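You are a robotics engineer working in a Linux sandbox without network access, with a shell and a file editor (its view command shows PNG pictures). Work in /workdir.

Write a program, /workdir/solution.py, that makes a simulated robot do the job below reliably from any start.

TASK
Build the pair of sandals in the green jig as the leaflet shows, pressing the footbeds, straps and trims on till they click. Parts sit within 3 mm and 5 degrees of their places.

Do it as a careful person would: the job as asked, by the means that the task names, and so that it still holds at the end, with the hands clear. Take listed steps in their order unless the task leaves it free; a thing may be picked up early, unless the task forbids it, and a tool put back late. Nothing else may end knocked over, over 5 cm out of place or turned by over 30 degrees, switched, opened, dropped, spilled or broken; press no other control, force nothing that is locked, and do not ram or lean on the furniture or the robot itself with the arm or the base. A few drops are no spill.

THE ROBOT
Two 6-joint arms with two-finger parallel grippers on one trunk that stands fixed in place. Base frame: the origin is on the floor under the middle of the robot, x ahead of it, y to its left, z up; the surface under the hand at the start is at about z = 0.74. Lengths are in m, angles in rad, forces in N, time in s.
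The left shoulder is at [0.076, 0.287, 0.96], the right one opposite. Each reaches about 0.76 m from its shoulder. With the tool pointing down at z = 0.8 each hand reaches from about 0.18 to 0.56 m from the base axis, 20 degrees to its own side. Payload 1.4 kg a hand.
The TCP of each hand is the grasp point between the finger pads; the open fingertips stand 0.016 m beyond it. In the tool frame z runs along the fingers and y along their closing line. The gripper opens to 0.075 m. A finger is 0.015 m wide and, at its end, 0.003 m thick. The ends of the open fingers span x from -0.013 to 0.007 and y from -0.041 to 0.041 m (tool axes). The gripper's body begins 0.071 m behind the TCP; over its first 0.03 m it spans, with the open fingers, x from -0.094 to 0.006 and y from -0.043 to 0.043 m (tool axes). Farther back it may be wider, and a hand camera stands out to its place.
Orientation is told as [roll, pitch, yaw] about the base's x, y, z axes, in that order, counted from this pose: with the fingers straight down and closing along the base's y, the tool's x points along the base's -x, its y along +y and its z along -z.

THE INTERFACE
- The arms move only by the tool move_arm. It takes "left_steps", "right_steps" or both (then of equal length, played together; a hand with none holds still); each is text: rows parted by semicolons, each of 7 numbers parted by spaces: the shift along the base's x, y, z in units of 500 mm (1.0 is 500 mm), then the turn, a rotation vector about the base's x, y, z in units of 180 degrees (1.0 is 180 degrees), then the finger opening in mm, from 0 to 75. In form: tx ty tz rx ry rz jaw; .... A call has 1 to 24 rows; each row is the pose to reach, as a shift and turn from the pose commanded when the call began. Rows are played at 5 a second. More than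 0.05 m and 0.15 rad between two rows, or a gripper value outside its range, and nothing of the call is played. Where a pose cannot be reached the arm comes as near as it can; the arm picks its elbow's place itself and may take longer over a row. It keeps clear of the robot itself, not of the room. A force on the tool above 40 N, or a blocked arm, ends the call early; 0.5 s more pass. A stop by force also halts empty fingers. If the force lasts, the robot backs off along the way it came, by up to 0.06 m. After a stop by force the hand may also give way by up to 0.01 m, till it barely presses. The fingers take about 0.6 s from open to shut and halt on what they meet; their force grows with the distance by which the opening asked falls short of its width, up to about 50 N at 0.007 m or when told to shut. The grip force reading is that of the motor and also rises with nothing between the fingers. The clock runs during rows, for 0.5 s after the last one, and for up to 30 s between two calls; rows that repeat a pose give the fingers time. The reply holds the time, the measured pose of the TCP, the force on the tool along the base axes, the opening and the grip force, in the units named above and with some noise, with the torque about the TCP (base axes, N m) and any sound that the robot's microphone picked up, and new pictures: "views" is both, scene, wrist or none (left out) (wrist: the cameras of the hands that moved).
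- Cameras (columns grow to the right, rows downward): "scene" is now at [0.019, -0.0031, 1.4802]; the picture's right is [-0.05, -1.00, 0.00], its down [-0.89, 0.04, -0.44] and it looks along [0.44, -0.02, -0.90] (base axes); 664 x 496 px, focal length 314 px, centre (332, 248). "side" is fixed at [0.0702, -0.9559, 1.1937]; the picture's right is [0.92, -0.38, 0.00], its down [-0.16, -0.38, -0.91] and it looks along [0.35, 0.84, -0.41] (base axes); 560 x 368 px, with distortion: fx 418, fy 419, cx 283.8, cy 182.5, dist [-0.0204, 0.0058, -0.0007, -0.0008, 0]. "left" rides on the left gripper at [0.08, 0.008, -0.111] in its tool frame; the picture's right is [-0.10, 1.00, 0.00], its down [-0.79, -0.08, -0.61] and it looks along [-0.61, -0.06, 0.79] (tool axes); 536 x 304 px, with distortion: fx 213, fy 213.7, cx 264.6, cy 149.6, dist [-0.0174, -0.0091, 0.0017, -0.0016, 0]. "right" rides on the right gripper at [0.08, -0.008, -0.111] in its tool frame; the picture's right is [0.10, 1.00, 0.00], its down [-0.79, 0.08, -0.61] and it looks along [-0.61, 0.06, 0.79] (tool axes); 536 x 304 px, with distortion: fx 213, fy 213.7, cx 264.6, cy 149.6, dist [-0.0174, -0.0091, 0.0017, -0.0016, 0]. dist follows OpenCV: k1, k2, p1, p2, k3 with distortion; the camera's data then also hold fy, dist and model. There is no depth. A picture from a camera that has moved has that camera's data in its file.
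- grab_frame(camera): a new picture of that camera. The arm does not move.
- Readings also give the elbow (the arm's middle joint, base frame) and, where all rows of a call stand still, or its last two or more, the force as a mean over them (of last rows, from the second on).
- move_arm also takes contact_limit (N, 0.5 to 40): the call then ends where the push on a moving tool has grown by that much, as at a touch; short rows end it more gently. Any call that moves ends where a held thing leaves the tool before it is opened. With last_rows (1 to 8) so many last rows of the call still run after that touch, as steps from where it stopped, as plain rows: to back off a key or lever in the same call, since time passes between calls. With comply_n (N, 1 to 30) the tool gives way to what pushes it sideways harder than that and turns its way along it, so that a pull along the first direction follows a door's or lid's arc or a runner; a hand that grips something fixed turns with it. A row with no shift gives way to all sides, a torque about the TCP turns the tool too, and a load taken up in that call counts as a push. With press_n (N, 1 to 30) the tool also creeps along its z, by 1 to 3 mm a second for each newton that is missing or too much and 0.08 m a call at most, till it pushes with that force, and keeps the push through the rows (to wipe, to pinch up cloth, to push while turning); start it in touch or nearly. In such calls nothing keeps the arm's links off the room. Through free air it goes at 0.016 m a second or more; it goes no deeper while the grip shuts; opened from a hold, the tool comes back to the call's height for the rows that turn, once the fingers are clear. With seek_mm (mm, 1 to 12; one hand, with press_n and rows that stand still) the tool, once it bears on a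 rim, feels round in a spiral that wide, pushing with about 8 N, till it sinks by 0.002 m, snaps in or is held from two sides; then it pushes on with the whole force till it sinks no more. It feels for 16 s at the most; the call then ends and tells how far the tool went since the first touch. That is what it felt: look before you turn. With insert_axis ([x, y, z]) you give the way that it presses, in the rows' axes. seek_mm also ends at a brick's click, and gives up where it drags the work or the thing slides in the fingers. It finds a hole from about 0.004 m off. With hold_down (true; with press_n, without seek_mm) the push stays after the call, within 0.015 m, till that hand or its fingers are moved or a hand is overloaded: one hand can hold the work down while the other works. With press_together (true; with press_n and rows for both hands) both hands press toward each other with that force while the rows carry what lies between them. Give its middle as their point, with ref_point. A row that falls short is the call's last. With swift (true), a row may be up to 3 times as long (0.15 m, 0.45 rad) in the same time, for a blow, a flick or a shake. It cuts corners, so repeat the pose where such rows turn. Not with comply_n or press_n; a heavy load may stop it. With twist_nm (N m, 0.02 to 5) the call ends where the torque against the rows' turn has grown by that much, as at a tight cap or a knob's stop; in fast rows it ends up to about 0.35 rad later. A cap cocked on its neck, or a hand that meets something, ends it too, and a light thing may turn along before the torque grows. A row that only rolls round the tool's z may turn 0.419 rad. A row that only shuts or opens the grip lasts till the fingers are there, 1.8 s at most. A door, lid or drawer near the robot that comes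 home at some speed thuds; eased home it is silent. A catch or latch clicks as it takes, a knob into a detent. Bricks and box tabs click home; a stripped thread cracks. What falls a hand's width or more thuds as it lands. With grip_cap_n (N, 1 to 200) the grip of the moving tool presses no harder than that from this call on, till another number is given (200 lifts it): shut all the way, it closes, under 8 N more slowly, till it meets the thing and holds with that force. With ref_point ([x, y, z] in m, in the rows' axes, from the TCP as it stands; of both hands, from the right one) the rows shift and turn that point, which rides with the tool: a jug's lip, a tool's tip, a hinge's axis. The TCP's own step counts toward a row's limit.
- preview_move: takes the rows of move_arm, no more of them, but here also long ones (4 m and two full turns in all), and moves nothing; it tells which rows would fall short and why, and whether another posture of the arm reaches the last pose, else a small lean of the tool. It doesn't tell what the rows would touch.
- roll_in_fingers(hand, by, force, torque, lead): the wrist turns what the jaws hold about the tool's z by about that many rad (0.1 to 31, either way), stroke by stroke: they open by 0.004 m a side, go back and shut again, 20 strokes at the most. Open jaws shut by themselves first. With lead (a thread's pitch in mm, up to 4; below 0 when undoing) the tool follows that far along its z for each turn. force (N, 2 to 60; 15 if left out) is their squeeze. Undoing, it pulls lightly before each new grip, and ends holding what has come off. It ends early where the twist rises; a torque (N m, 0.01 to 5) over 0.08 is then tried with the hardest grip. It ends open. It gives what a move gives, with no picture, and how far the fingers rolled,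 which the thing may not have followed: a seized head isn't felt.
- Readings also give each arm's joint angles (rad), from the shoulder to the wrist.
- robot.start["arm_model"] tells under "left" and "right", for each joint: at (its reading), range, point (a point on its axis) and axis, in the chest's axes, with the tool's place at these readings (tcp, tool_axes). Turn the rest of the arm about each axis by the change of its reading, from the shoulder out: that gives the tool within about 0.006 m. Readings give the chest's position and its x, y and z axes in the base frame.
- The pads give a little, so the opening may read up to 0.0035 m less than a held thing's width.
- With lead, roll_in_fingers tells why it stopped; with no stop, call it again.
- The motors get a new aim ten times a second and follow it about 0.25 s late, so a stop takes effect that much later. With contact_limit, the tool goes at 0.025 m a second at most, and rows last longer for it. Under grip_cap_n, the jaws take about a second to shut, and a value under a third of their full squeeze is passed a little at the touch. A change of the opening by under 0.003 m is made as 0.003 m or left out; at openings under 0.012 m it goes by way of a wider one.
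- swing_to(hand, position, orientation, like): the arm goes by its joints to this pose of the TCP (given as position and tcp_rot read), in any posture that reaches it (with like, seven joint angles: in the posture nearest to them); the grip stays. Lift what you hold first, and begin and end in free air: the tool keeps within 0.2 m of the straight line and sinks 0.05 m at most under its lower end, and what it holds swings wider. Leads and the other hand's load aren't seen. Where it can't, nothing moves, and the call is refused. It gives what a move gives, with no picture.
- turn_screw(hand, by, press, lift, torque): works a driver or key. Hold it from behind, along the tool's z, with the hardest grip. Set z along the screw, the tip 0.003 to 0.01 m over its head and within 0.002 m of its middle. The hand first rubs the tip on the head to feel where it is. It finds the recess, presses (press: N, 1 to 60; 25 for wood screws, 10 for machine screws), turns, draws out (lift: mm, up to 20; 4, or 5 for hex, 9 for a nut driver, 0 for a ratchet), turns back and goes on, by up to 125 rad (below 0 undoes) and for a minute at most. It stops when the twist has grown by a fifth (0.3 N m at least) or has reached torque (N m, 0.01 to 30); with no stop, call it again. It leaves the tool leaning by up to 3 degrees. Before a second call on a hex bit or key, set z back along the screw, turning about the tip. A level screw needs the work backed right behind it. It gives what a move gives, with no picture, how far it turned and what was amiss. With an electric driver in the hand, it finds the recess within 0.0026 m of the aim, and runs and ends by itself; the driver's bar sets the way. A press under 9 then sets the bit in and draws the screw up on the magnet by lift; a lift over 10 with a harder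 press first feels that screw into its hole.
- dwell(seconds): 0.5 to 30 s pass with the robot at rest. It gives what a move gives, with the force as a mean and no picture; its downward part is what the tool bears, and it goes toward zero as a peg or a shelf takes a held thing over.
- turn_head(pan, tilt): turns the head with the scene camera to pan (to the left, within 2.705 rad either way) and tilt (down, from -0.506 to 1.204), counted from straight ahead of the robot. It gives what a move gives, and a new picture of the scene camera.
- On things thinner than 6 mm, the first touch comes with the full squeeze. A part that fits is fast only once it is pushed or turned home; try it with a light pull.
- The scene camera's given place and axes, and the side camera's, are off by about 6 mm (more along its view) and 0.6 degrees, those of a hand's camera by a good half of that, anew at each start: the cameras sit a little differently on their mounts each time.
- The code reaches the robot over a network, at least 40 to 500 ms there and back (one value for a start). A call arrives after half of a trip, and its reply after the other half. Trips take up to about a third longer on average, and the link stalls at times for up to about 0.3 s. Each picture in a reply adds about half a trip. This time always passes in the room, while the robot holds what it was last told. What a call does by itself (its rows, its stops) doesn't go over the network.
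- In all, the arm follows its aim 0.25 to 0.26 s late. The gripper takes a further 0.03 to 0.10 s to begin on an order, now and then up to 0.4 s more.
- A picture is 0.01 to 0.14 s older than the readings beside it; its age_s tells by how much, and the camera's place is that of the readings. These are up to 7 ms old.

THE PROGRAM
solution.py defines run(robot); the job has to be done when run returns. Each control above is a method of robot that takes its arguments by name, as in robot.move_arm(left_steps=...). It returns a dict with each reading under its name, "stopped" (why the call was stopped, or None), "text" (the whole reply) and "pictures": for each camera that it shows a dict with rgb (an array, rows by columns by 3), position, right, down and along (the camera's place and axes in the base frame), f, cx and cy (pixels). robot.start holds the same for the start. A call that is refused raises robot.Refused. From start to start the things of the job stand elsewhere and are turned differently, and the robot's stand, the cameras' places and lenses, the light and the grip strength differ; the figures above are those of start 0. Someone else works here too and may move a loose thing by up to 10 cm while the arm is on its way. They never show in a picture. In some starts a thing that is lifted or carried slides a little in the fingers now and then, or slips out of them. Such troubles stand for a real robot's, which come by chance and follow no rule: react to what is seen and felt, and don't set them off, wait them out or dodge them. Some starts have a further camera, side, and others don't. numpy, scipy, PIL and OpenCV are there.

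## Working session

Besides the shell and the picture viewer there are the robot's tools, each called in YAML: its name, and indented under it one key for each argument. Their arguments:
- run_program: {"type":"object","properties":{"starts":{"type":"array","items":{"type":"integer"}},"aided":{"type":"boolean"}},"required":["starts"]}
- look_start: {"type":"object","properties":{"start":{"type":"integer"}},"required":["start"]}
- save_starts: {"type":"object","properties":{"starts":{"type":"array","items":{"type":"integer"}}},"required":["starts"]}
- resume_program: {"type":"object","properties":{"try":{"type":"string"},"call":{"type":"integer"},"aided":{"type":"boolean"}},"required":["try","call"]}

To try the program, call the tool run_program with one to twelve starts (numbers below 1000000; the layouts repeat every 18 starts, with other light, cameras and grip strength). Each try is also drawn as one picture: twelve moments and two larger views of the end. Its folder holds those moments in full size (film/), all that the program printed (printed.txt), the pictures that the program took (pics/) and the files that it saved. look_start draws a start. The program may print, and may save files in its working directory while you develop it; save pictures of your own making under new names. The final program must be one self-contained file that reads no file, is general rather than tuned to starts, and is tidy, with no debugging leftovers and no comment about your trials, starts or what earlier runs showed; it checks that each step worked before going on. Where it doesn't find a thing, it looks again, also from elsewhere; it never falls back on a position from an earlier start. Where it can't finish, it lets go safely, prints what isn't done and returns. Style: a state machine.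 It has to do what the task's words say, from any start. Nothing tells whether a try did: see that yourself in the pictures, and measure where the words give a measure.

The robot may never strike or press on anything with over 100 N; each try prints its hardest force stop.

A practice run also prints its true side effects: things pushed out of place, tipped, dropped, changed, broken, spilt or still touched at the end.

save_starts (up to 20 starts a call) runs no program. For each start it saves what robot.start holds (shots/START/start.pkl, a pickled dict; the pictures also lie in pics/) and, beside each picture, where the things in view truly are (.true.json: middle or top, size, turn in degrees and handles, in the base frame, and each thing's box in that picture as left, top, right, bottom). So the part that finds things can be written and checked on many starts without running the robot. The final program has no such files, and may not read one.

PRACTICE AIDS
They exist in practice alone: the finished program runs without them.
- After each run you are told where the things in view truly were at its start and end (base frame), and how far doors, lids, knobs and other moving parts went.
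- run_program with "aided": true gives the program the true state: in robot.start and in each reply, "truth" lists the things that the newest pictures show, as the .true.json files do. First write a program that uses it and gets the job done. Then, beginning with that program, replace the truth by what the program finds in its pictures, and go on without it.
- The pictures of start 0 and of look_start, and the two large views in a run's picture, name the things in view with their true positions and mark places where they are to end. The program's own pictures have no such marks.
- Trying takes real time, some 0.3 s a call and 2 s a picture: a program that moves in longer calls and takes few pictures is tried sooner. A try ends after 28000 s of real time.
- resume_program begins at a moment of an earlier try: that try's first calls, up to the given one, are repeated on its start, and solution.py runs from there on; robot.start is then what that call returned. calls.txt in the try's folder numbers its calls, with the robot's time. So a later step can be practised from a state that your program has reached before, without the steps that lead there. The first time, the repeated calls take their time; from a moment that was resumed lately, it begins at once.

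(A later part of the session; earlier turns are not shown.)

```bash
cd /workdir && cat src/e_vision.py src/f_finder.py
```

```text
# ---------------------------------------------------------------- fitting shapes to pictures

STEP = 0.5
TEMPLATE = np.arange(-3.25, 3.3, STEP)
CHANNELS = np.array([[1, 1, 1], [6, -6, 0], [0, 6, -6]]) / 3


class Picture:
    """One camera picture with its lens, its pose and the gripper parts that stand before it."""

    def __init__(self, data):
        self.rgb = np.asarray(data["rgb"], np.float32)
        self.size = np.array(self.rgb.shape[1::-1])
        self.focal = np.array([data["f"], data.get("fy", data["f"])], float)
        self.centre = np.array([data["cx"], data["cy"]], float)
        self.lens = np.array(data.get("dist", np.zeros(5)), float)
        axes = np.c_[data["right"], data["down"], data["along"]]
        self.pose = pose(Rotation.from_matrix(axes).as_matrix(), data["position"])
        self.blocked = np.zeros(self.rgb.shape[:2], np.uint8)

    def pixels(self, local):
        """Pixels of points told in the camera's frame."""
        x, y = np.moveaxis(np.clip(local[..., :2] / np.maximum(local[..., 2:], 1e-3), -1.7, 1.7), -1, 0)
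        k1, k2, p1, p2, _ = self.lens
        r = np.minimum(x * x + y * y, 2.8)
        gain = 1 + k1 * r + k2 * r * r
        return np.stack([x * gain + 2 * p1 * x * y + p2 * (r + 2 * x * x),
                         y * gain + p1 * (r + 2 * y * y) + 2 * p2 * x * y], -1) * self.focal + self.centre

    def project(self, points):
        return self.pixels(apply(invert(self.pose), points))

    def shows(self, points, margin=4):
        local = apply(invert(self.pose), points)
        return self.sees(self.pixels(local), margin) & (local[..., 2] > 0.03)

    def sees(self, pixels, margin=2):
        inside = ((pixels >= margin) & (pixels <= self.size - 1 - margin)).all(-1)
        u, v = np.moveaxis(np.clip(np.rint(pixels), 0, self.size - 1).astype(int), -1, 0)
        return inside & (self.blocked[v, u] == 0)

    def block(self, points, margin):
        """Leaves out what lies behind the convex hull of these points."""
        local = apply(invert(self.pose), points)
        if (local[:, 2] > 0.02).sum() > 2:
            hull = cv2.convexHull(np.rint(self.pixels(local[local[:, 2] > 0.02])).astype(np.int32))
            cv2.fillConvexPoly(self.blocked, hull, 1)
            cv2.polylines(self.blocked, [hull], True, 1, 2 * margin + 1)

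    def without(self, bodies):
        """A copy in which these bodies are left out."""
        other = copy.copy(self)
        other.blocked = self.blocked.copy()
        for shape, placement in bodies:
            other.block(apply(placement, shape.points), 3)
        return other

    def grain(self, point):
        """The size of a pixel at a point."""
        return apply(invert(self.pose), point)[..., 2] / self.focal[0]

    def sample(self, pixels):
        grid = pixels.reshape(len(pixels), -1, 2).astype(np.float32)
        values = cv2.remap(self.rgb, grid, None, cv2.INTER_LINEAR, borderMode=cv2.BORDER_REPLICATE)
        return values.reshape(*pixels.shape[:-1], 3)


def cast(camera, bodies, rays):
    """Inverse depth and expected colour along rays (x, y, 1) of a camera; the bench lies behind all."""
    corners, colours = [], []
    for shape, placement in bodies:
        corners.append(apply(invert(camera) @ placement, shape.points)[shape.faces])
        colours.append(shape.shades(placement, camera[:3, 3]))
    corners, colours = np.vstack(corners), np.vstack(colours)
    volume = np.linalg.det(corners)
    keep = (volume < -1e-14) & (corners[..., 2].max(1) > 0.01)
    corners, colours, volume = corners[keep], colours[keep], volume[keep]
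    flat = corners[..., :2] / np.maximum(corners[..., 2:], 1e-4)
    low, high = flat.min(1), flat.max(1)
    weights = np.cross(np.roll(corners, -1, 1), np.roll(corners, -2, 1)) / volume[:, None, None]
    nearness, seen = np.zeros(len(rays)), np.ones((len(rays), 3))
    cells = np.floor(rays[:, :2] / 0.15) @ (1000, 1)
    for cell in np.unique(cells):
        chosen = np.flatnonzero(cells == cell)
        bundle = rays[chosen]
        near = np.flatnonzero(((high >= bundle[:, :2].min(0)) & (low <= bundle[:, :2].max(0))).all(1))
        if len(near):
            a, b, c = (bundle @ weights[near, k].T for k in range(3))
            hits = np.where((a >= 0) & (b >= 0) & (c >= 0), a + b + c, 0)
            nearness[chosen] = hits.max(1)
            seen[chosen] = np.where(nearness[chosen, None] > 0, colours[near[hits.argmax(1)]], 1)
    return nearness, seen


class Contour:
    """Points on the visible edges of bodies, and how well the picture shows each edge beside its point.

    Where the light is unknown, as in a hand's shadow, any change of colour counts as an edge.
    """

    def __init__(self, picture, bodies, others=(), count=350, shaded=False):
        self.picture, self.shaded = picture, shaded
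        ends, index = self.edges(bodies)
        spans = norm(np.diff(picture.pixels(ends), axis=1)[:, 0])
        total = np.r_[0, np.cumsum(spans)]
        pitch = max(1.5, total[-1] / count)
        marks = np.arange(pitch / 2, total[-1], pitch)
        edge = np.searchsorted(total, marks) - 1
        share = (marks - total[edge]) / spans[edge]
        direction = ends[edge, 1] - ends[edge, 0]
        local = ends[edge, 0] + direction * share[:, None]
        pixels = picture.pixels(local)
        tangent = picture.pixels(local + direction * 0.01) - pixels
        tangent /= np.maximum(norm(tangent), 1e-9)[:, None]
        self.local, self.pixels, self.normal = local, pixels, tangent[:, ::-1] * (1, -1)
        self.source = np.c_[index[edge], share]
        self.pitch = pitch
        self.keep(picture.sees(pixels, 4) & (local[:, 2] > 0.03) & (norm(tangent) > 0.5))
        if len(self.local):
            self.expect([*bodies, *others])

    def edges(self, bodies):
        ends, index = [], []
        for number, (shape, placement) in enumerate(bodies):
            relative = invert(self.picture.pose) @ placement
            local = apply(relative, shape.points)
            facing = ((shape.normals @ relative[:3, :3].T) * local[shape.faces[:, 0]]).sum(1) < 0
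            first, second = facing[shape.edge_faces].T
            drawn = (first != second) | (shape.sharp & first)
            drawn &= local[shape.edges, 2].max(1) > 0.03
            ends.append(local[shape.edges[drawn]])
            index.append(np.c_[np.full(drawn.sum(), number), shape.edges[drawn]])
        return np.vstack(ends), np.vstack(index)

    def keep(self, chosen):
        for name in ("local", "pixels", "normal", "source"):
            setattr(self, name, getattr(self, name)[chosen])

    def expect(self, bodies):
        """Drops hidden points, and keeps the change of colour that is due across each of the others."""
        rays = self.local / self.local[:, 2:]
        nearness, _ = cast(self.picture.pose, bodies, rays)
        shown = nearness < 1 / (self.local[:, 2] - 1 * MM)
        self.keep(shown)
        self.worth = np.ones(shown.sum())
        if self.shaded:
            return
        across = np.c_[self.normal / self.picture.focal, np.zeros(shown.sum())]
        fans = rays[shown, None] + across[:, None] * TEMPLATE[:, None]
        colours = cast(self.picture.pose, bodies, fans.reshape(-1, 3))[1].reshape(fans.shape)
        slope = ndimage.gaussian_filter1d(colours, 1.0 / STEP, axis=1, order=1, mode="nearest")
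        slope /= colours.mean(1, keepdims=True) + 0.05
        weights = slope @ CHANNELS.T @ CHANNELS * np.exp(-TEMPLATE ** 2 / 10)[:, None]
        power = (weights * slope).sum((1, 2))
        strong = power > 0.003
        self.keep(strong)
        self.template = weights[strong] / power[strong, None, None]
        self.worth = power[strong] / (power[strong] + 0.015)

    def search(self, reach):
        """Rates each place across the edges, and finds the edge-like ones to a part of a pixel."""
        half = int(reach / STEP)
        self.places = np.arange(-half, half + 1) * STEP
        wide = np.arange(-half, half + len(TEMPLATE)) * STEP + TEMPLATE[0]
        line = self.pixels[:, None] + self.normal[:, None] * wide[:, None]
        tangent = self.normal[:, None, ::-1] * (1, -1)
        colours = sum(self.picture.sample(line + tangent * k) for k in (-1.2, 0, 1.2)) / 3
        slope = ndimage.gaussian_filter1d(colours, 0.5 / STEP, axis=1, order=1, mode="nearest")
        slope, light, clear = (np.lib.stride_tricks.sliding_window_view(values, len(TEMPLATE), axis=1)
                               for values in (slope, colours + 10, self.picture.sees(line)))
        light = light.mean(-1)
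        if self.shaded:
            response = 6 * slope @ np.exp(-TEMPLATE ** 2 / 0.3)
            before, match, after = (norm(np.roll(response, k, 1) / light @ CHANNELS.T) for k in (1, 0, -1))
        else:
            response = np.einsum("ntcs,nsc->ntc", slope, self.template)
            before, match, after = ((np.roll(response, k, 1) / light).sum(-1) for k in (1, 0, -1))
        self.open = clear[..., 3:-3].all(-1)
        peak = (match > before) & (match >= after) & (match > 0.2) & self.open
        peak[:, [0, -1]] = False
        self.found = self.places + STEP * np.clip((after - before) / (4 * match - 2 * before - 2 * after + 1e-9), -1, 1)
        self.rating = np.where(peak, np.clip(match / 0.6, 0, 1) * np.clip(3 / np.maximum(match, 1), self.shaded, 1), 0)

    def motion(self, frame):
        """How far each point moves across its edge for small motions of the frame, in pixels."""
        relative = invert(self.picture.pose) @ frame
        arms = apply(invert(relative), self.local)
        slope = np.stack([((self.picture.pixels(self.local + axis * 1e-5) - self.pixels) * self.normal).sum(1)
                          for axis in relative[:3, :3].T], 1) / 1e-5
        return np.c_[slope, np.cross(arms, slope)]


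@dataclass
class Estimate:
    """A pose, its uncertainty about its own axes, and the share of its edges that the picture bears out."""
    pose: np.ndarray
    doubt: np.ndarray
    support: float = 0.0
    length: float = 0.0


def settle(slopes, found, rating, worth, start, pull, widths):
    """Robust least squares from `start`: each point goes to the best edge near where it is due."""
    state, rows = start, np.arange(len(slopes))
    for width in widths:
        misses = found - (slopes @ state)[:, None]
        closeness = rating / (1 + (misses / width) ** 2) ** 2
        best = closeness.argmax(1)
        weights = worth * closeness[rows, best] / max(width, 0.6) ** 2
        information = slopes.T @ (slopes * weights[:, None]) + np.eye(len(state))
        state = np.linalg.solve(information, slopes.T @ (weights * found[rows, best]) + pull)
    agreement = (rating * np.exp(-(found - (slopes @ state)[:, None]) ** 2 / 1.3)).max(1)
    return state, information, agreement


def fit(pictures, bodies, frame, doubt, others=(), rounds=3, count=350, shaded=False):
    """The pose of a frame that carries `bodies`, from its edges in pictures and a prior guess."""
    state = np.zeros(doubt.shape[1])
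    information = np.eye(len(state))
    result = Estimate(frame, doubt)
    for attempt in range(rounds):
        placed = [(shape, result.pose @ placement) for shape, placement in bodies]
        contours = [Contour(picture, placed, others, count, shaded) for picture in pictures]
        contours = [contour for contour in contours if len(contour.local) > 5]
        if not contours:
            return Estimate(frame, doubt)
        slopes = np.vstack([contour.motion(result.pose) for contour in contours]) @ doubt
        reach = np.clip(2.5 * np.percentile(norm(slopes), 90) + 2, 4, 30) if attempt == 0 else 4
        for contour in contours:
            contour.search(reach)
        found, rating, worth, clear = (np.concatenate([getattr(contour, name) for contour in contours])
                                       for name in ("found", "rating", "worth", "open"))
        pitch = np.concatenate([np.full(len(contour.local), contour.pitch) for contour in contours])
        worth = worth * np.minimum(pitch, 5) / 5
        starts = best_guesses(slopes, rating, worth, reach) if reach > 4 else [np.zeros(len(state))]
        widths = (2, 1.5, 1, 1, 0.6, 0.6) if attempt == 0 else (1.2, 0.8, 0.6, 0.5, 0.5)
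        trials = [settle(slopes, found, rating, worth, start, -state, widths) for start in starts]
        step, information, agreement = max(
            trials, key=lambda trial: trial[2] @ worth - 0.25 * np.sum((state + trial[0]) ** 2))
        state = state + step
        judged = clear[:, clear.shape[1] // 2] * worth
        result = Estimate(frame @ from_vector(doubt @ state), doubt,
                          agreement @ judged / max(judged.sum(), 1e-9), judged.sum() * 5)
    result.doubt = doubt @ np.linalg.cholesky(np.linalg.inv(information))
    return result


def best_guesses(slopes, rating, worth, reach):
    """Starting points spread over the prior, chosen by how many edges they meet."""
    strengths, directions = np.linalg.svd(slopes / np.sqrt(len(slopes)), full_matrices=False)[1:]
    loose = directions[strengths > 0.7]
    guesses = np.random.default_rng(0).normal(size=(min(3000, 12 ** len(loose) + 20), len(loose))) * 1.2 @ loose
    guesses[0] = 0
    width = np.clip(reach / 8, 1.0, 3.0)
    soft = np.minimum(ndimage.gaussian_filter1d(rating, width / STEP, axis=1) * 2.5 * width / STEP, 1)
    soft = np.pad(soft - soft.mean(1, keepdims=True), ((0, 0), (1, 1)))
    columns = np.clip(np.rint(guesses @ slopes.T / STEP).astype(int) + soft.shape[1] // 2, 0, soft.shape[1] - 1)
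    scores = soft[np.arange(len(slopes)), columns] @ worth - 0.25 * (guesses ** 2).sum(1)
    chosen = [guesses[0]]
    for guess in guesses[np.argsort(-scores)[:60]]:
        if len(chosen) < 7 and all(np.std(slopes @ (guess - other)) > 1.5 for other in chosen):
            chosen.append(guess)
    return chosen


def hunt(picture, bodies, frame, doubt, enough, others=(), tries=40, shaded=False):
    """Fits from guesses all over a wide prior, till one of them is borne out."""
    guesses = np.random.default_rng(1).normal(size=(tries, doubt.shape[1]))
    guesses[0] = 0
    best = Estimate(frame, doubt)
    for guess in guesses:
        found = fit([picture], bodies, frame @ from_vector(doubt @ guess), doubt * 0.6, others, shaded=shaded)
        if found.support * found.length > best.support * best.length:
            best = found
        if best.support > enough:
            break
    return fit([picture], bodies, best.pose, doubt * 0.6, others, shaded=shaded) if best.support else best


# ---------------------------------------------------------------- finding parts on the bench

WHITENING = np.array([[0.3, 0.4, 0.3], [2.5, -2.5, 0], [0, 1.8, -1.8]], np.float32)
SHADOW = (-0.45, -0.48, -0.5, 0)
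PASS_MARKS = dict(zip(KINDS, (0.62, 0.6, 0.62, 0.62, 0.58, 0.62, 0.6, 0.5, 0.68)))


def logarithm(colours):
    return np.log(colours).astype(np.float32) @ WHITENING.T


def blur(image, width):
    return cv2.GaussianBlur(image, (0, 0), max(width, 0.1), borderType=cv2.BORDER_REPLICATE)


def flatten(eye, points):
    """The spots of the bench that these points hide from an eye."""
    return eye[:2] + (points - eye)[..., :2] * (eye[2] - TABLE) / np.maximum(eye[2] - points[..., 2:], 0.02)


class Overhead:
    """A square patch of a picture laid flat on the bench, with slow changes of light taken out."""

    HALO = 8 * MM

    def __init__(self, picture, centre, size, pitch):
        self.eye, self.pitch, self.size = picture.pose[:3, 3], pitch, size
        steps = (np.arange(size) - size // 2) * pitch
        self.corner = np.asarray(centre) + steps[0]
        x, y = np.meshgrid(steps + centre[0], steps + centre[1])
        local = apply(invert(picture.pose), np.stack([x, y, np.full_like(x, TABLE)], -1))
        pixels = picture.pixels(local)
        valid = (picture.sees(pixels) & (local[..., 2] > 0.03)).astype(np.float32)
        middle = size // 2
        grain = pitch / np.sqrt(abs(np.linalg.det([pixels[middle + 1, middle] - pixels[middle, middle],
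                                                   pixels[middle, middle + 1] - pixels[middle, middle]])) + 1e-6)
        self.softness = np.hypot(min(0.7 * grain / pitch, 3), 0.7)
        self.seen = valid.mean()
        colours = blur(logarithm(picture.sample(pixels) + 8), 0.7) * valid[..., None]
        slow = blur(colours, self.HALO / pitch) / (blur(valid, self.HALO / pitch)[..., None] + 1e-6)
        detail = (colours - slow) * valid[..., None]
        self.spectra = self.transform(detail, (detail ** 2).sum(-1), valid)

    def transform(self, *layers):
        return fft.rfft2(np.moveaxis(np.dstack(layers), -1, 0), (self.size, self.size))

    def template(self, shape, placement):
        """How the part would look here, the zone that tells of it, and the corner of both."""
        points = apply(placement, shape.points)
        flat = flatten(self.eye, points)
        margin = 0.5 * self.HALO + 2 * self.pitch
        both = np.vstack([flat, points[:, :2]])
        corner = both.min(0) - margin
        size = np.clip((both.max(0) + margin - corner) / self.pitch + 1, 1, self.size).astype(int)
        canvas = np.zeros((2 * size[1], 2 * size[0], 4), np.float32)
        flat, below = np.split(np.rint((((both - corner) / self.pitch) * 2 + 0.5) * 16).astype(np.int32), 2)
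        for triangle in below[shape.faces[shape.normals @ placement[2, :3] > 0.1]]:
            cv2.fillConvexPoly(canvas, triangle, SHADOW, cv2.LINE_8, 4)
        canvas = blur(canvas, 3 * MM / self.pitch)
        facing = ((shape.normals @ placement[:3, :3].T) * (self.eye - points[shape.faces[:, 0]])).sum(1) > 0
        order = np.flatnonzero(facing)[np.argsort(points[shape.faces[facing], 2].mean(1))]
        shades = np.c_[shape.shades(placement, self.eye)[order] - 1, np.ones(len(order))]
        for triangle, shade in zip(flat[shape.faces[order]], shades.tolist()):
            cv2.fillConvexPoly(canvas, triangle, shade, cv2.LINE_8, 4)
        canvas = cv2.resize(canvas, tuple(size.tolist()), interpolation=cv2.INTER_AREA)
        colours = logarithm(1 + 0.92 * blur(canvas[..., :3], self.softness))
        detail = colours - cv2.GaussianBlur(colours, (0, 0), self.HALO / self.pitch, borderType=cv2.BORDER_CONSTANT)
        zone = np.minimum(blur(canvas[..., 3], 0.25 * margin / self.pitch + 0.5) * 5, 1)
        return detail, zone, corner

    def match(self, shape, placement):
        """Slides the part over the patch: the likeness (1 at best) at each place, and the first place's shift."""
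        detail, zone, corner = self.template(shape, placement)
        own = (detail ** 2).sum(-1) * zone
        products = self.spectra * self.transform(detail * zone[..., None], zone, 0.6 * own).conj()
        shared, total = fft.irfft2([products[:3].sum(0), products[3:].sum(0)], (self.size, self.size))
        rows, columns = self.size + 1 - np.array(zone.shape)
        return (2 * shared / (total + 0.4 * own.sum()))[:rows, :columns], self.corner - corner


def stances(kind):
    """The ways in which a part rests on the bench, each with the turn after which it looks the same."""
    if kind in STRAPS:
        lying = shift(z=STRAPS[kind].band / 2 * MM) @ turn(y=np.pi / 2) @ shift(z=-STRAPS[kind].crown / 2 * MM)
        return [(lying, 2 * np.pi), (np.eye(4), np.pi)]
    return [(np.eye(4), 2 * np.pi / SYMMETRY[kind])]


@dataclass(eq=False)
class Part:
    kind: str
    side: int
    pose: np.ndarray
    score: float = 0.0
    grain: float = 0.0
    support: float = 0.0

    @property
    def identity(self):
        return self.kind, self.side

    @property
    def shape(self):
        return shape_of(self.kind, self.side)

    @property
    def body(self):
        return self.shape, self.pose

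    @property
    def points(self):
        return apply(self.pose, self.shape.points)

    @property
    def centre(self):
        return (self.points.min(0) + self.points.max(0)) / 2

    def overlaps(self, other):
        hulls = [cv2.convexHull(part.points[:, :2].astype(np.float32) / MM) for part in (self, other)]
        return cv2.intersectConvexConvex(*hulls)[0] > 0.25 * min(map(cv2.contourArea, hulls))


def candidates(picture, wanted, centre):
    """The likeliest places of each wanted (kind, side) within about 0.1 m of a point on the bench."""
    found, views = [], {}
    for kind, side in wanted:
        shape = shape_of(kind, side)
        radius = norm(shape.points - shape.points.mean(0)).max()
        size, pitch = (120, 4 * MM) if kind in SOLE_HEIGHTS else (144, 2 * MM)
        view = views[pitch] = views.get(pitch) or Overhead(picture, centre, size, pitch)
        for stance, period in stances(kind) if view.seen > 0.02 else ():
            options = []
            count = int(np.ceil(period * radius / (3.6 * pitch)))
            for yaw in np.arange(count) * period / count:
                placement = shift(*centre, TABLE) @ turn(z=yaw) @ stance
                likeness, first = view.match(shape, placement)
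                parallax = 1 - 0.65 * (apply(placement, shape.points)[:, 2].max() - TABLE) / (view.eye[2] - TABLE)
                for _ in range(2):
                    best, place = cv2.minMaxLoc(likeness)[1::2]
                    if best > 0.3:
                        moved = shift(*(first + np.array(place) * pitch) * parallax) @ placement
                        options.append(Part(kind, side, moved, best))
                    cv2.circle(likeness, place, int(min(radius, 0.04) / pitch), 0, -1)
            found += distinct(options)[:3]
    return found


def tiles(picture):
    """Points that divide what a picture shows of the bench into patches, each seen from about one direction."""
    height = picture.pose[2, 3] - TABLE
    spacing = np.clip(0.3 * height, 0.08, 0.16)
    centres = np.mgrid[0.15:0.63:spacing, -0.72:0.65:spacing].reshape(2, -1).T + spacing / 2
    nearby = level(centres, TABLE)[:, None] + level(circle(0.45 * spacing, corners=6), 0)
    return centres[picture.shows(nearby).any(1) & (norm(centres - picture.pose[:2, 3]) < max(1.35 * height, 0.3))]


def distinct(parts):
    kept = []
    for part in sorted(parts, key=lambda part: -part.score + 40 * part.grain):
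        if not any(part.overlaps(other) for other in kept):
            kept.append(part)
    return kept


def examine(picture, part, leeway=1.6):
    """Fits a part's edges, and rates it by these and by its likeness; above 0 is a pass."""
    leeway += 40 * (part.centre[2] - TABLE)
    doubt = upright_spread(part.pose, (leeway, leeway, 0.1), (0.1, 0.1, 4))
    found = fit([picture], [(part.shape, SAME)], part.pose, doubt, count=150)
    better = Part(part.kind, part.side, found.pose, grain=picture.grain(part.centre), support=found.support)
    flat = np.vstack([flatten(picture.pose[:3, 3], better.points), better.points[:, :2]])
    pitch = (2 if part.kind in SOLE_HEIGHTS else 1.25) * MM
    size = fft.next_fast_len(min(int((np.ptp(flat, axis=0).max() + 0.04) / pitch), 250), True)
    likeness, first = Overhead(picture, (flat.min(0) + flat.max(0)) / 2, size, pitch).match(part.shape, found.pose)
    column, row = np.maximum(np.rint(-first / pitch).astype(int) - 1, 0)
    better.score = (likeness[row:row + 3, column:column + 3].max(initial=0) + found.support) / 2 - PASS_MARKS[part.kind]
    return better


def find_parts(picture, wanted, centres):
    """The parts that a picture shows near these points on the bench."""
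    found = [part for centre in centres for part in candidates(picture, wanted, centre)]
    found = [examine(picture, part) for identity in wanted
             for part in distinct([part for part in found if part.identity == identity])[:7]]
    return distinct([part for part in found if picture.shows(part.points).mean() > 0.4
                     and part.score > (0.1 if part.kind in TRIMS and part.grain > 1.8 * MM else 0)])
```

```bash
cd /workdir && cat src/g_arm.py src/d_parts.py
```

```text
# ---------------------------------------------------------------- where the hands truly are

WIDEST = 0.075
BACKLASH = 0.003
# Of each joint: its offset, its give under load (rad per N m) and its lag behind the last motion.
USUAL_ERRORS = np.array([[0, 0, 0, 0, 0, 0], [0, 0.7, 0.5, 9, 12, 7.5], [-2, 0, 0, 0, -1, -1]]) / 1000
ERROR_SPREADS = np.array([[20, 15, 15, 40, 40, 40], [0.01, 1, 1.5, 4, 4, 3], [1, 0.3, 0.3, 0.5, 1, 1]]) / 1000
# The same for how far the readings trail the command, and how much that scatters from move to move.
USUAL_LAGS = np.array([[0, 0, 0, 0, 0, 0], [0, 0, 0, 0, 0, 0], [2.2, 7, 5, 3, 0.8, 3]]) / 1000
LAG_SPREADS = np.array([[5, 6, 6, 6, 6, 6], [0, 1.5, 2, 5, 5, 5], [1, 3, 3, 2, 1, 1.5]]) / 1000
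LAG_SCATTER = np.array([1, 2, 3.5, 2.5, 1, 1]) / 1000


def box(x0, x1, y0, y1, z0, z1):
    return np.array(list(itertools.product((x0, x1), (y0, y1), (z0, z1)))) * MM


class Arm:
    """One arm: its readings, what it was last told, and the errors that lie between readings and truth."""

    def __init__(self, side, reply):
        self.side, self.name = side, NAMES[side]
        self.errors, self.base, self.local = USUAL_ERRORS, np.eye(4), np.eye(4)
        self.joints, self.slack, self.load = None, np.zeros(6), np.zeros(6)
        self.read(reply)
        self.aim, self.jaw, self.adrift = self.joints, min(self.opening, WIDEST), False
        self.lags, self.lag_covariance = USUAL_LAGS, LAG_SPREADS.T[:, None] ** 2 * np.eye(3)
        self.learnt_at = self.joints
        self.given_mount = invert(chain(side, self.joints)[0]) @ Picture(reply["pictures"][self.name]).pose
        self.fingertips = Estimate(invert(self.given_mount), reframe(self.given_mount) @ spread((2.2, 2.2, 4.5), 0.2))
        self.mount = self.given_mount

    def read(self, reply):
        rotation = pose(Rotation.from_euler("xyz", reply[self.name + "_tcp_rot"]).as_matrix())
        self.follow(shift(*reply[self.name + "_position"]) @ rotation @ DOWNWARD)
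        self.opening = reply[self.name + "_grip_width"]
        self.force = np.array(reply[self.name + "_contact_force"])

    def follow(self, reading):
        joints = solve(self.side, reading)
        if self.joints is not None:
            self.slack = np.clip(self.slack + (joints - self.joints) / BACKLASH, -1, 1)
        self.joints = joints

    def causes(self, joints):
        slack = np.clip(self.slack + (joints - self.joints) / BACKLASH, -1, 1)
        return np.array([np.ones(6), weight_torques(self.side, joints) + self.load, slack])

    @property
    def tool(self):
        joints = self.joints + (self.errors * self.causes(self.joints)).sum(0)
        return self.local @ self.base @ chain(self.side, joints)[0]

    @property
    def fingers(self):
        return fingers(self.tool, self.opening)

    def joints_for(self, tool):
        """The readings at which the tool truly has this pose."""
        true = solve(self.side, invert(self.local @ self.base) @ tool)
        joints = true - (self.errors * self.causes(self.joints)).sum(0)
        return true - (self.errors * self.causes(joints)).sum(0)

    def rough_joints(self, tools):
        """The same for many poses, without the errors that depend on load."""
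        return solve(self.side, invert(self.base) @ tools) - self.errors[0]

    def aim_for(self, joints):
        return joints + (self.lags * self.causes(joints)).sum(0)

    def torques(self, joints, force):
        """What an upward force on the fingertips does about each joint."""
        return torques(self.side, joints, apply(chain(self.side, joints)[0], (0, 0, 0.008)), (0, 0, force))

    def pushing_aim(self, joints, slack, force):
        """The command that makes the hand push straight down in this posture."""
        lag = (self.lags * [np.ones(6), weight_torques(self.side, joints), slack]).sum(0)
        return joints + lag - self.torques(joints, force) / STIFFNESS

    def balls(self, joints):
        """The links and the hand in one or many postures."""
        tools = self.base @ chain(self.side, joints + self.errors[0])[0]
        return np.concatenate([link_balls(self.side, joints), carry(tools, hand_balls(self.jaw or self.opening))], -2)

    def learn_lag(self):
        """A Kalman step for each joint, after a move through free air."""
        causes = self.causes(self.joints).T
        self.lag_covariance[:, 0, 0] += (min(0.3 + 2 * abs(self.joints - self.learnt_at).max(), 1.2) * LAG_SCATTER) ** 2
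        self.learnt_at = self.joints
        pull = np.einsum("jab,jb->ja", self.lag_covariance, causes)
        gain = pull / ((pull * causes).sum(1) + LAG_SCATTER ** 2)[:, None]
        miss = np.clip(self.aim - self.aim_for(self.joints), -0.02, 0.02)
        self.lags = self.lags + (gain * miss[:, None]).T
        self.lag_covariance = self.lag_covariance - gain[:, :, None] * pull[:, None]

    def picture(self, reply):
        picture = Picture(reply["pictures"][self.name])
        self.follow(picture.pose @ invert(self.given_mount))
        picture.pose = self.tool @ self.mount
        width = 500 * self.opening + 27
        picture.block(apply(self.tool, box(-94, 8, -width, width, -56, -110)), 2)
        picture.block(apply(self.tool, box(-94, 8, -45, 45, -66, -130)), 2)
        return picture

    def find_fingers(self, picture):
        """Measures how the camera sits on the hand, from the fingers' outlines."""
        found = fit([picture], fingers(np.eye(4), self.opening), picture.pose @ self.fingertips.pose,
                    self.fingertips.doubt)
        if found.support > 0.6:
            self.fingertips = Estimate(invert(picture.pose) @ found.pose, found.doubt, found.support)
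            self.mount = invert(self.fingertips.pose)
        self.view = picture.without(fingers(picture.pose @ self.fingertips.pose, self.opening))


class Calibration:
    """Finds the arms' errors and the jig's pose from all that the hands' cameras have seen of the jig.

    The unknowns: six of the jig and the trunk, then for each arm its joints' errors, its camera and its base.
    """

    JIG_DOUBT = spread((15, 15, 0), (0, 0, 2))[:, [0, 1, 5]]
    TRUNK_DOUBT = reframe(shift(z=LINKS[0, 2])) @ spread((0, 0, 4), (0.5, 1.2, 0))[:, 2:5]
    OWN = {1: slice(6, 36), -1: slice(36, 66)}

    def __init__(self, arms, jig):
        self.arms, self.first_guess, self.jig = arms, jig, jig
        self.sightings = []
        self.state, self.covariance = np.zeros(66), np.eye(66)

    @staticmethod
    def base_doubt(arm):
        return reframe(shift(*LINKS[0] * (1, arm.side, 1))) @ spread(2, 0.25)

    def predict(self, arm, joints, causes):
        """The jig as the camera should see it, how that depends on the unknowns, and its scatter."""
        joints = joints + (arm.errors * causes).sum(0)
        tool = arm.base @ chain(arm.side, joints)[0]
        at_base, at_tool = reframe(invert(self.jig) @ arm.base), reframe(invert(self.jig) @ tool)
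        motions = at_base @ screws(arm.side, joints)
        slopes = np.zeros((6, len(self.state)))
        slopes[:, :6] = np.c_[self.JIG_DOUBT, -at_base @ self.TRUNK_DOUBT]
        slopes[:, self.OWN[arm.side]] = np.hstack([*(-motions * (causes * ERROR_SPREADS)[:, None]),
                                                   at_tool @ arm.fingertips.doubt, -at_base @ self.base_doubt(arm)])
        scatter = np.c_[motions * (0.0008, 0.0003, 0.0003, 0.0005, 0.0006, 0.0006), at_tool @ spread(0.25, 0.08)]
        return invert(tool @ arm.mount) @ self.jig, slopes, scatter @ scatter.T

    def doubt(self, arm):
        """How unsure the jig's pose is from where the camera stands now."""
        _, slopes, scatter = self.predict(arm, arm.joints, arm.causes(arm.joints))
        return np.linalg.cholesky(slopes @ self.covariance @ slopes.T + scatter)

    def gain(self, arm, joints):
        """How much a look from this posture would tell."""
        _, slopes, scatter = self.predict(arm, joints, arm.causes(joints))
        noise = scatter + spread(0.5, 0.2) ** 2
        return np.linalg.slogdet(slopes @ self.covariance @ slopes.T + noise)[1] - np.linalg.slogdet(noise)[1]

    def add(self, arm, picture, found):
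        self.sightings.append((arm, arm.joints, arm.causes(arm.joints), invert(picture.pose) @ found.pose,
                               found.doubt @ found.doubt.T))
        for _ in range(2 if len(self.sightings) < 12 else 1):
            self.improve()

    def improve(self):
        information, pull = np.eye(len(self.state)), -self.state
        for arm, joints, causes, seen, noise in self.sightings:
            due, slopes, scatter = self.predict(arm, joints, causes)
            miss = to_vector(invert(due) @ seen)
            weights = np.linalg.inv(noise + scatter)
            if len(self.sightings) > 12:
                weights /= 1 + miss @ weights @ miss / 40
            information += slopes.T @ weights @ slopes
            pull = pull + slopes.T @ weights @ miss
        self.covariance = np.linalg.inv(information)
        self.state = self.state + self.covariance @ pull
        self.jig = self.first_guess @ from_vector(self.JIG_DOUBT @ self.state[:3])
        for arm in self.arms:
            errors, camera, base = np.split(self.state[self.OWN[arm.side]], (18, 24))
            arm.errors = USUAL_ERRORS + errors.reshape(3, 6) * ERROR_SPREADS
            arm.mount = invert(arm.fingertips.pose @ from_vector(arm.fingertips.doubt @ camera))
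            arm.base = from_vector(self.TRUNK_DOUBT @ self.state[3:6] + self.base_doubt(arm) @ base)


# ---------------------------------------------------------------- moving

class Rig:
    """The robot's controls, told in true poses."""

    def __init__(self, robot):
        self.robot = robot
        self.arms = {side: Arm(side, robot.start) for side in SIDES}
        self.snaps = 0

    def call(self, control, **arguments):
        reply = getattr(self.robot, control)(**arguments)
        for arm in self.arms.values():
            arm.read(reply)
        self.snaps += reply["text"].count("snap")
        return reply

    def play(self, arm, postures, **options):
        """Sends postures as rows."""
        for batch in np.array_split(np.clip(postures, *RANGE), (len(postures) + 23) // 24):
            start, *tools = chain(arm.side, [arm.aim, *batch])[0]
            rows = [[*offset(start, tool) / np.repeat((0.5, np.pi), 3), arm.jaw / MM] for tool in tools]
            text = "; ".join(" ".join(f"{value:.6f}" for value in row) for row in rows)
            reply = self.call("move_arm", **{arm.name + "_steps": text}, **options)
            arm.aim = batch[-1]
            if reply["stopped"] or "commanded pose" in reply["text"] or "out of reach" in reply["text"]:
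                arm.adrift = True
                raise Trouble(f"the {arm.name} arm was stopped: {reply['stopped'] or 'it does not reach there'}")

    def sweep(self, arm, aims, pace=0.04):
        """Goes through these commands, by the joints, in rows of at most `pace`."""
        postures = [arm.aim]
        for aim in aims:
            tools = chain(arm.side, np.linspace(postures[-1], aim, 21))[0]
            steps = np.array([offset(a, b) for a, b in zip(tools, tools[1:])])
            count = 20 * max(norm(steps[:, :3]).max() / pace, norm(steps[:, 3:]).max() / 0.135)
            postures += list(np.linspace(postures[-1], aim, int(count) + 2)[1:])
        self.play(arm, postures[1:])

    def arrive(self, arm):
        """Checks a move through free air, and learns from it."""
        miss = offset(*chain(arm.side, [arm.aim, arm.aim_for(arm.joints)])[0])
        if norm(miss[:3]) > 0.02 or norm(miss[3:]) > 0.08:
            arm.adrift = True
            raise Trouble(f"the {arm.name} arm fell short of its aim")
        arm.learn_lag()

    def glide(self, arm, tools, pace=0.02, free=True):
        """Goes to a pose, or through several, in straight lines."""
        arm.load = np.zeros(6)
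        corners, poses = [arm.tool, *np.reshape(tools, (-1, 4, 4))], []
        for start, end in zip(corners, corners[1:]):
            way = offset(start, end)
            shares = np.linspace(0, 1, int(max(norm(way[:3]) / 0.02, norm(way[3:]) / 0.1)) + 2)[1:]
            poses += [displaced(start, way * share) for share in shares]
        self.sweep(arm, [arm.aim_for(arm.joints_for(tool)) for tool in poses], pace)
        if free:
            self.arrive(arm)

    def steer(self, arm, tool, across=1 * MM, upright=2 * MM, tries=3, pace=0.02):
        """Glides to a pose, and corrects till it is near enough."""
        for _ in range(tries):
            self.glide(arm, tool, pace)
            miss = offset(arm.tool, tool)
            if norm(miss[:2]) < across and abs(miss[2]) < upright:
                break

    def nudge(self, arm, tool):
        """Corrects a hand that may be touching the bench, where it is beside a pose or too high."""
        for _ in range(2):
            miss = offset(arm.tool, tool)
            if norm(miss[:2]) > 1.8 * MM or miss[2] < -1 * MM:
                self.sweep(arm, [arm.aim + arm.joints_for(tool) - arm.joints])

    def grip(self, arm, opening, force=200):
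        arm.jaw = min(opening, WIDEST)
        self.play(arm, [arm.aim] * 3, grip_cap_n=force)

    def bear_down(self, arm, tool, *forces):
        """Pushes straight down with each force in turn on what the hand rests on, keeping the hand over this pose."""
        tool, aims = shift(z=arm.tool[2, 3] - tool[2, 3]) @ tool, []
        for force in forces:
            arm.load = arm.torques(arm.joints, force)
            aims.append(arm.pushing_aim(arm.joints_for(tool), np.zeros(6), force))
        self.sweep(arm, aims, 0.016)

    def stroke(self, arm, tool, points, force):
        """Leans on the work at a pose, and goes through points (x + yj) around it."""
        slack, before, aims = arm.slack, arm.joints, []
        for row, point in enumerate([0, 0, 0, *points]):
            joints = arm.joints_for(shift(point.real, point.imag) @ tool)
            slack, before = np.clip(slack + (joints - before) / BACKLASH, -1, 1), joints
            aims.append(arm.pushing_aim(joints, slack, force * min(row / 2, 1)))
        self.play(arm, aims)

    def take_stock(self, arm):
        """Sets the command anew, where a stop has left it unknown."""
        arm.load, arm.aim, arm.adrift = np.zeros(6), arm.joints, False
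        aim = np.clip(arm.aim_for(arm.joints), *RANGE)
        reading = chain(arm.side, aim)[0]
        angles = Rotation.from_matrix((reading @ DOWNWARD)[:3, :3]).as_euler("xyz")
        with contextlib.suppress(self.robot.Refused):
            self.call("swing_to", hand=arm.name, position=reading[:3, 3].tolist(), orientation=angles.tolist())
            arm.aim = aim

    def look(self, arm):
        reply = self.robot.grab_frame(camera=arm.name)
        self.snaps += reply["text"].count("snap")
        return arm.picture(reply)


# ---------------------------------------------------------------- the parts, in mm
# A part's frame: x toward the toe, y to the left, z up from its underside, as it sits in the sandal.

COLOURS = {
    "jig": ((0.55, 0.72, 0.90), (0.25, 0.30, 0.33)),
    "line": ((1.02, 1.20, 1.55), (1.02, 1.20, 1.55)),
    "brass": ((0.90, 0.85, 0.55), (0.62, 0.52, 0.27)),
    "steel": ((0.80, 0.92, 1.25), (0.45, 0.45, 0.50)),
    "outsole": ((0.34, 0.38, 0.47), (0.18, 0.17, 0.15)),
    "cork": ((0.94, 0.86, 0.75), (0.53, 0.44, 0.32)),
    "footbed": ((0.99, 0.96, 0.94), (0.60, 0.52, 0.43)),
    "hole": ((0.22, 0.17, 0.12), (0.22, 0.17, 0.12)),
    "toe": ((0.74, 0.35, 0.47), (0.53, 0.27, 0.25)),
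    "instep": ((1.10, 1.17, 1.35), (0.67, 0.64, 0.59)),
    "ankle": ((0.38, 0.48, 0.80), (0.25, 0.28, 0.38)),
    "petal": ((0.98, 1.12, 1.42), (0.62, 0.62, 0.70)),
    "gripper": ((0.36, 0.40, 0.52), (0.27, 0.27, 0.31)),
}
# What a metal shows, by how steeply the mirrored line of sight rises: bench, bench, walls, ceiling, lamp.
MIRROR_RISES = (-0.6, 0, 0.5, 0.7, 0.97)
MIRRORS = {"steel": ((0.55, 0.52, 0.48), (0.55, 0.56, 0.60), (0.58, 0.65, 0.82), (0.85, 1.0, 1.35), (1.25, 1.5, 2.15)),
           "brass": ((0.55, 0.47, 0.28), (0.62, 0.55, 0.32), (0.75, 0.68, 0.40), (0.80, 0.74, 0.45), (1.05, 1.05, 0.75))}

SOLE = np.array([(118.4, -0.3), (113.1, 13.8), (101.2, 26.6), (80.2, 37.4), (51.9, 42.9), (23.5, 40.1), (-11.6, 32.8),
                 (-47.0, 30.0), (-79.6, 29.1), (-100.9, 23.5), (-112.4, 14.6), (-117.7, -0.3), (-112.5, -14.8),
                 (-100.7, -24.2), (-79.7, -28.7), (-47.1, -25.0), (-11.4, -24.0), (23.4, -35.8), (51.9, -42.4),
                 (80.6, -41.4), (101.3, -34.1), (113.2, -20.1)])

SOLE_HEIGHTS = {"outsole": 9, "cork": 20, "footbed": 10.8}
PEGS = ((49.8, -0.3), (-84.4, -0.3))
PINS = ((122.8, -0.2), (84.9, 40.3), (84.9, -45.2), (-79.8, 34.5), (-79.8, -34), (-122.4, -0.3))
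SANDAL_SPACING = 58.1
PLATE = 8


class Strap(NamedTuple):
    """Where along the sandal it stands, its width, and the middle line of one leg."""
    station: float
    band: float
    tab: float
    wide: float
    shoulder: float
    crown: float


STRAPS = {"toe": Strap(72, 24.1, 30.2, 31, 17.1, 36.2), "instep": Strap(25.9, 26.1, 26.8, 30.4, 25.4, 52.5),
          "ankle": Strap(-51.6, 22.1, 19.7, 30, 34.3, 70.1)}
TAB, WALL, POST = 7.8, 2.6, 4.5
TRIMS = {"flower": "toe", "buckle": "instep", "dome": "ankle"}
KINDS = (*SOLE_HEIGHTS, *STRAPS, *TRIMS)
SYMMETRY = dict(zip(KINDS, (1, 1, 1, 2, 2, 2, 6, 2, 24)))

# Cross sections of a finger: tool z, then inner and outer y beyond the opening, then x of its back and front.
FINGER = np.array([(15.8, 0.15, 2.85, -4.9, 5.7), (2.7, 0.1, 5.15, -16.8, 5.75), (-11.5, 1.05, 7.4, -30.2, 6.05),
                   (-47.2, 2.75, 22.2, -60.2, 6.2), (-62, 4.2, 22, -62, 6.2)])


def sole_shape(kind, side):
    height = SOLE_HEIGHTS[kind]
    pieces = [prism(SOLE * (1, side), 0, height, kind)]
    if kind == "outsole":
        pieces += [turned_solid([(3.95, height), (3.95, 33.8), (2.85, 35)], (x, side * y), kind, 8) for x, y in PEGS]
    elif kind == "cork":
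        pieces += [mark(circle(4.75, (x, side * y)), height, "hole") for x, y in PEGS]
    else:
        for strap, leg in itertools.product(STRAPS.values(), SIDES):
            slot = rectangle(-0.6 - strap.band / 2, 0.6 + strap.band / 2, -2.1, 2.1)
            pieces.append(mark(slot + (strap.station, leg * strap.tab), height, "hole"))
    return Shape(pieces)


def strap_shape(kind):
    _, band, tab, wide, shoulder, crown = STRAPS[kind]
    angles = np.linspace(0, np.pi / 2, 6)
    arch = np.c_[7.6 + (wide - 7.6) * np.cos(angles), shoulder + (crown - shoulder) * np.sin(angles)]
    half = np.vstack([[(tab, 0), (tab, 2), (tab, TAB)], arch])
    line = np.vstack([half, half[::-1] * (-1, 1)])
    taper = np.r_[0.4, np.ones(len(line) - 2), 0.4]
    outer, inner = border(line, taper * WALL / 2), border(line, -taper * WALL / 2)
    rings = [[(-x, *a), (x, *a), (x, *b), (-x, *b)] for x, a, b in zip(band / 2 - 1 + taper, outer, inner)]
    top = crown + WALL / 2
    return Shape([loft(rings, kind), prism(circle(2.35, corners=8), top, top + POST, "brass")])


def egg(radii, distance, height, angle, material):
    """An ellipsoid at some distance from the z axis."""
    axes = turn(z=angle)[:2, :2]
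    return loft([level((circle(1.03 * np.cos(rise), corners=10) * radii[:2] + (distance, 0)) @ axes.T,
                       height + 1.03 * radii[2] * np.sin(rise)) for rise in np.radians([-70, -35, 0, 35, 70])], material)


def trim_shape(kind):
    if kind == "flower":
        petals = [egg((5.6, 4.8, 3.4), 8.3, 5.5, angle, "petal") for angle in np.radians(range(30, 360, 60))]
        return Shape([*petals, prism(circle(7.1), 0, 5.5, "brass"), egg((4.2, 4.2, 1.25), 0, 7.7, 0, "brass")])
    if kind == "buckle":
        corners = np.array([(1, 1), (-1, 1), (-1, -1), (1, -1)]) * (7.1, 9.3)
        path = np.vstack([circle(5, corner)[(3 * k + np.arange(4)) % 12] for k, corner in enumerate(corners)])
        rings = [level(border(path, 1.9 * np.sin(angle), True), 5.9 - 2.5 * np.cos(angle))
                 for angle in np.linspace(0, 2 * np.pi, 9)]
        return Shape([loft(rings, "brass", False), prism(circle(6.9), 0, 5.05, "brass"),
                      prism(rectangle(-12.15, 12.15, -2.85, 2.85), 5.8, 8.45, "brass")], "brass")
    angles = np.radians([52.3, 40, 28, 16, 5])
    cap = np.c_[10.05 * np.sin(angles), 1.95 + 10.05 * np.cos(angles)]
    return Shape([prism(circle(7.95, corners=16), 0, 8.1, "steel"), turned_solid(cap, (0, 0), "steel", 16)], "steel")


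@functools.cache
def shape_of(kind, side):
    return sole_shape(kind, side) if kind in SOLE_HEIGHTS else strap_shape(kind) if kind in STRAPS else trim_shape(kind)


def jig_shape():
    pieces = [prism(rectangle(-134.3, 134.3, -124.2, 124.2), -6.7, 0, "jig")]
    for side in SIDES:
        outline = SOLE + (-0.2, SANDAL_SPACING)
        pieces += [mark(border(outline, 0.5, True) * (1, side), 0.7, "line"),
                   mark(border(outline, -0.4, True) * (1, side), 0.75, "jig")]
        pieces += [turned_solid([(3.7, 0), (3.7, 5.5), (2.65, 7)], (x, (y + SANDAL_SPACING) * side), "brass", 10) for x, y in PINS]
        pieces += [mark(circle(2.8, (122.6 * end, 112.3 * side), 8), 1, "line") for end in SIDES]
    return Shape(pieces)


JIG = jig_shape()
FINGERS = {leg: Shape([loft([level(rectangle(back, front, leg * inner, leg * outer), z)
                             for z, inner, outer, back, front in FINGER], "gripper")]) for leg in SIDES}


def fingers(tool, opening):
    return [(FINGERS[leg], tool @ shift(y=leg * opening / 2)) for leg in SIDES]


def seat(kind):
    """Where a part belongs, in the frame of its sandal's outsole."""
    if kind in TRIMS:
        return seat(TRIMS[kind]) @ shift(z=(STRAPS[TRIMS[kind]].crown + WALL / 2) * MM)
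    if kind in STRAPS:
        return seat("footbed") @ shift(STRAPS[kind].station * MM, 0, (SOLE_HEIGHTS["footbed"] - TAB) * MM)
    return shift(z=sum(SOLE_HEIGHTS[layer] for layer in KINDS[:KINDS.index(kind)]) * MM)


def symmetries(kind):
    return np.array([turn(z=angle) for angle in np.arange(SYMMETRY[kind]) * 2 * np.pi / SYMMETRY[kind]])


def misfit(kind, due, actual):
    """Shift and turn from one pose of a part to the nearest pose that looks like another."""
    return min((to_vector(invert(due) @ actual @ symmetry) for symmetry in symmetries(kind)),
               key=lambda vector: norm(vector[3:]))
```

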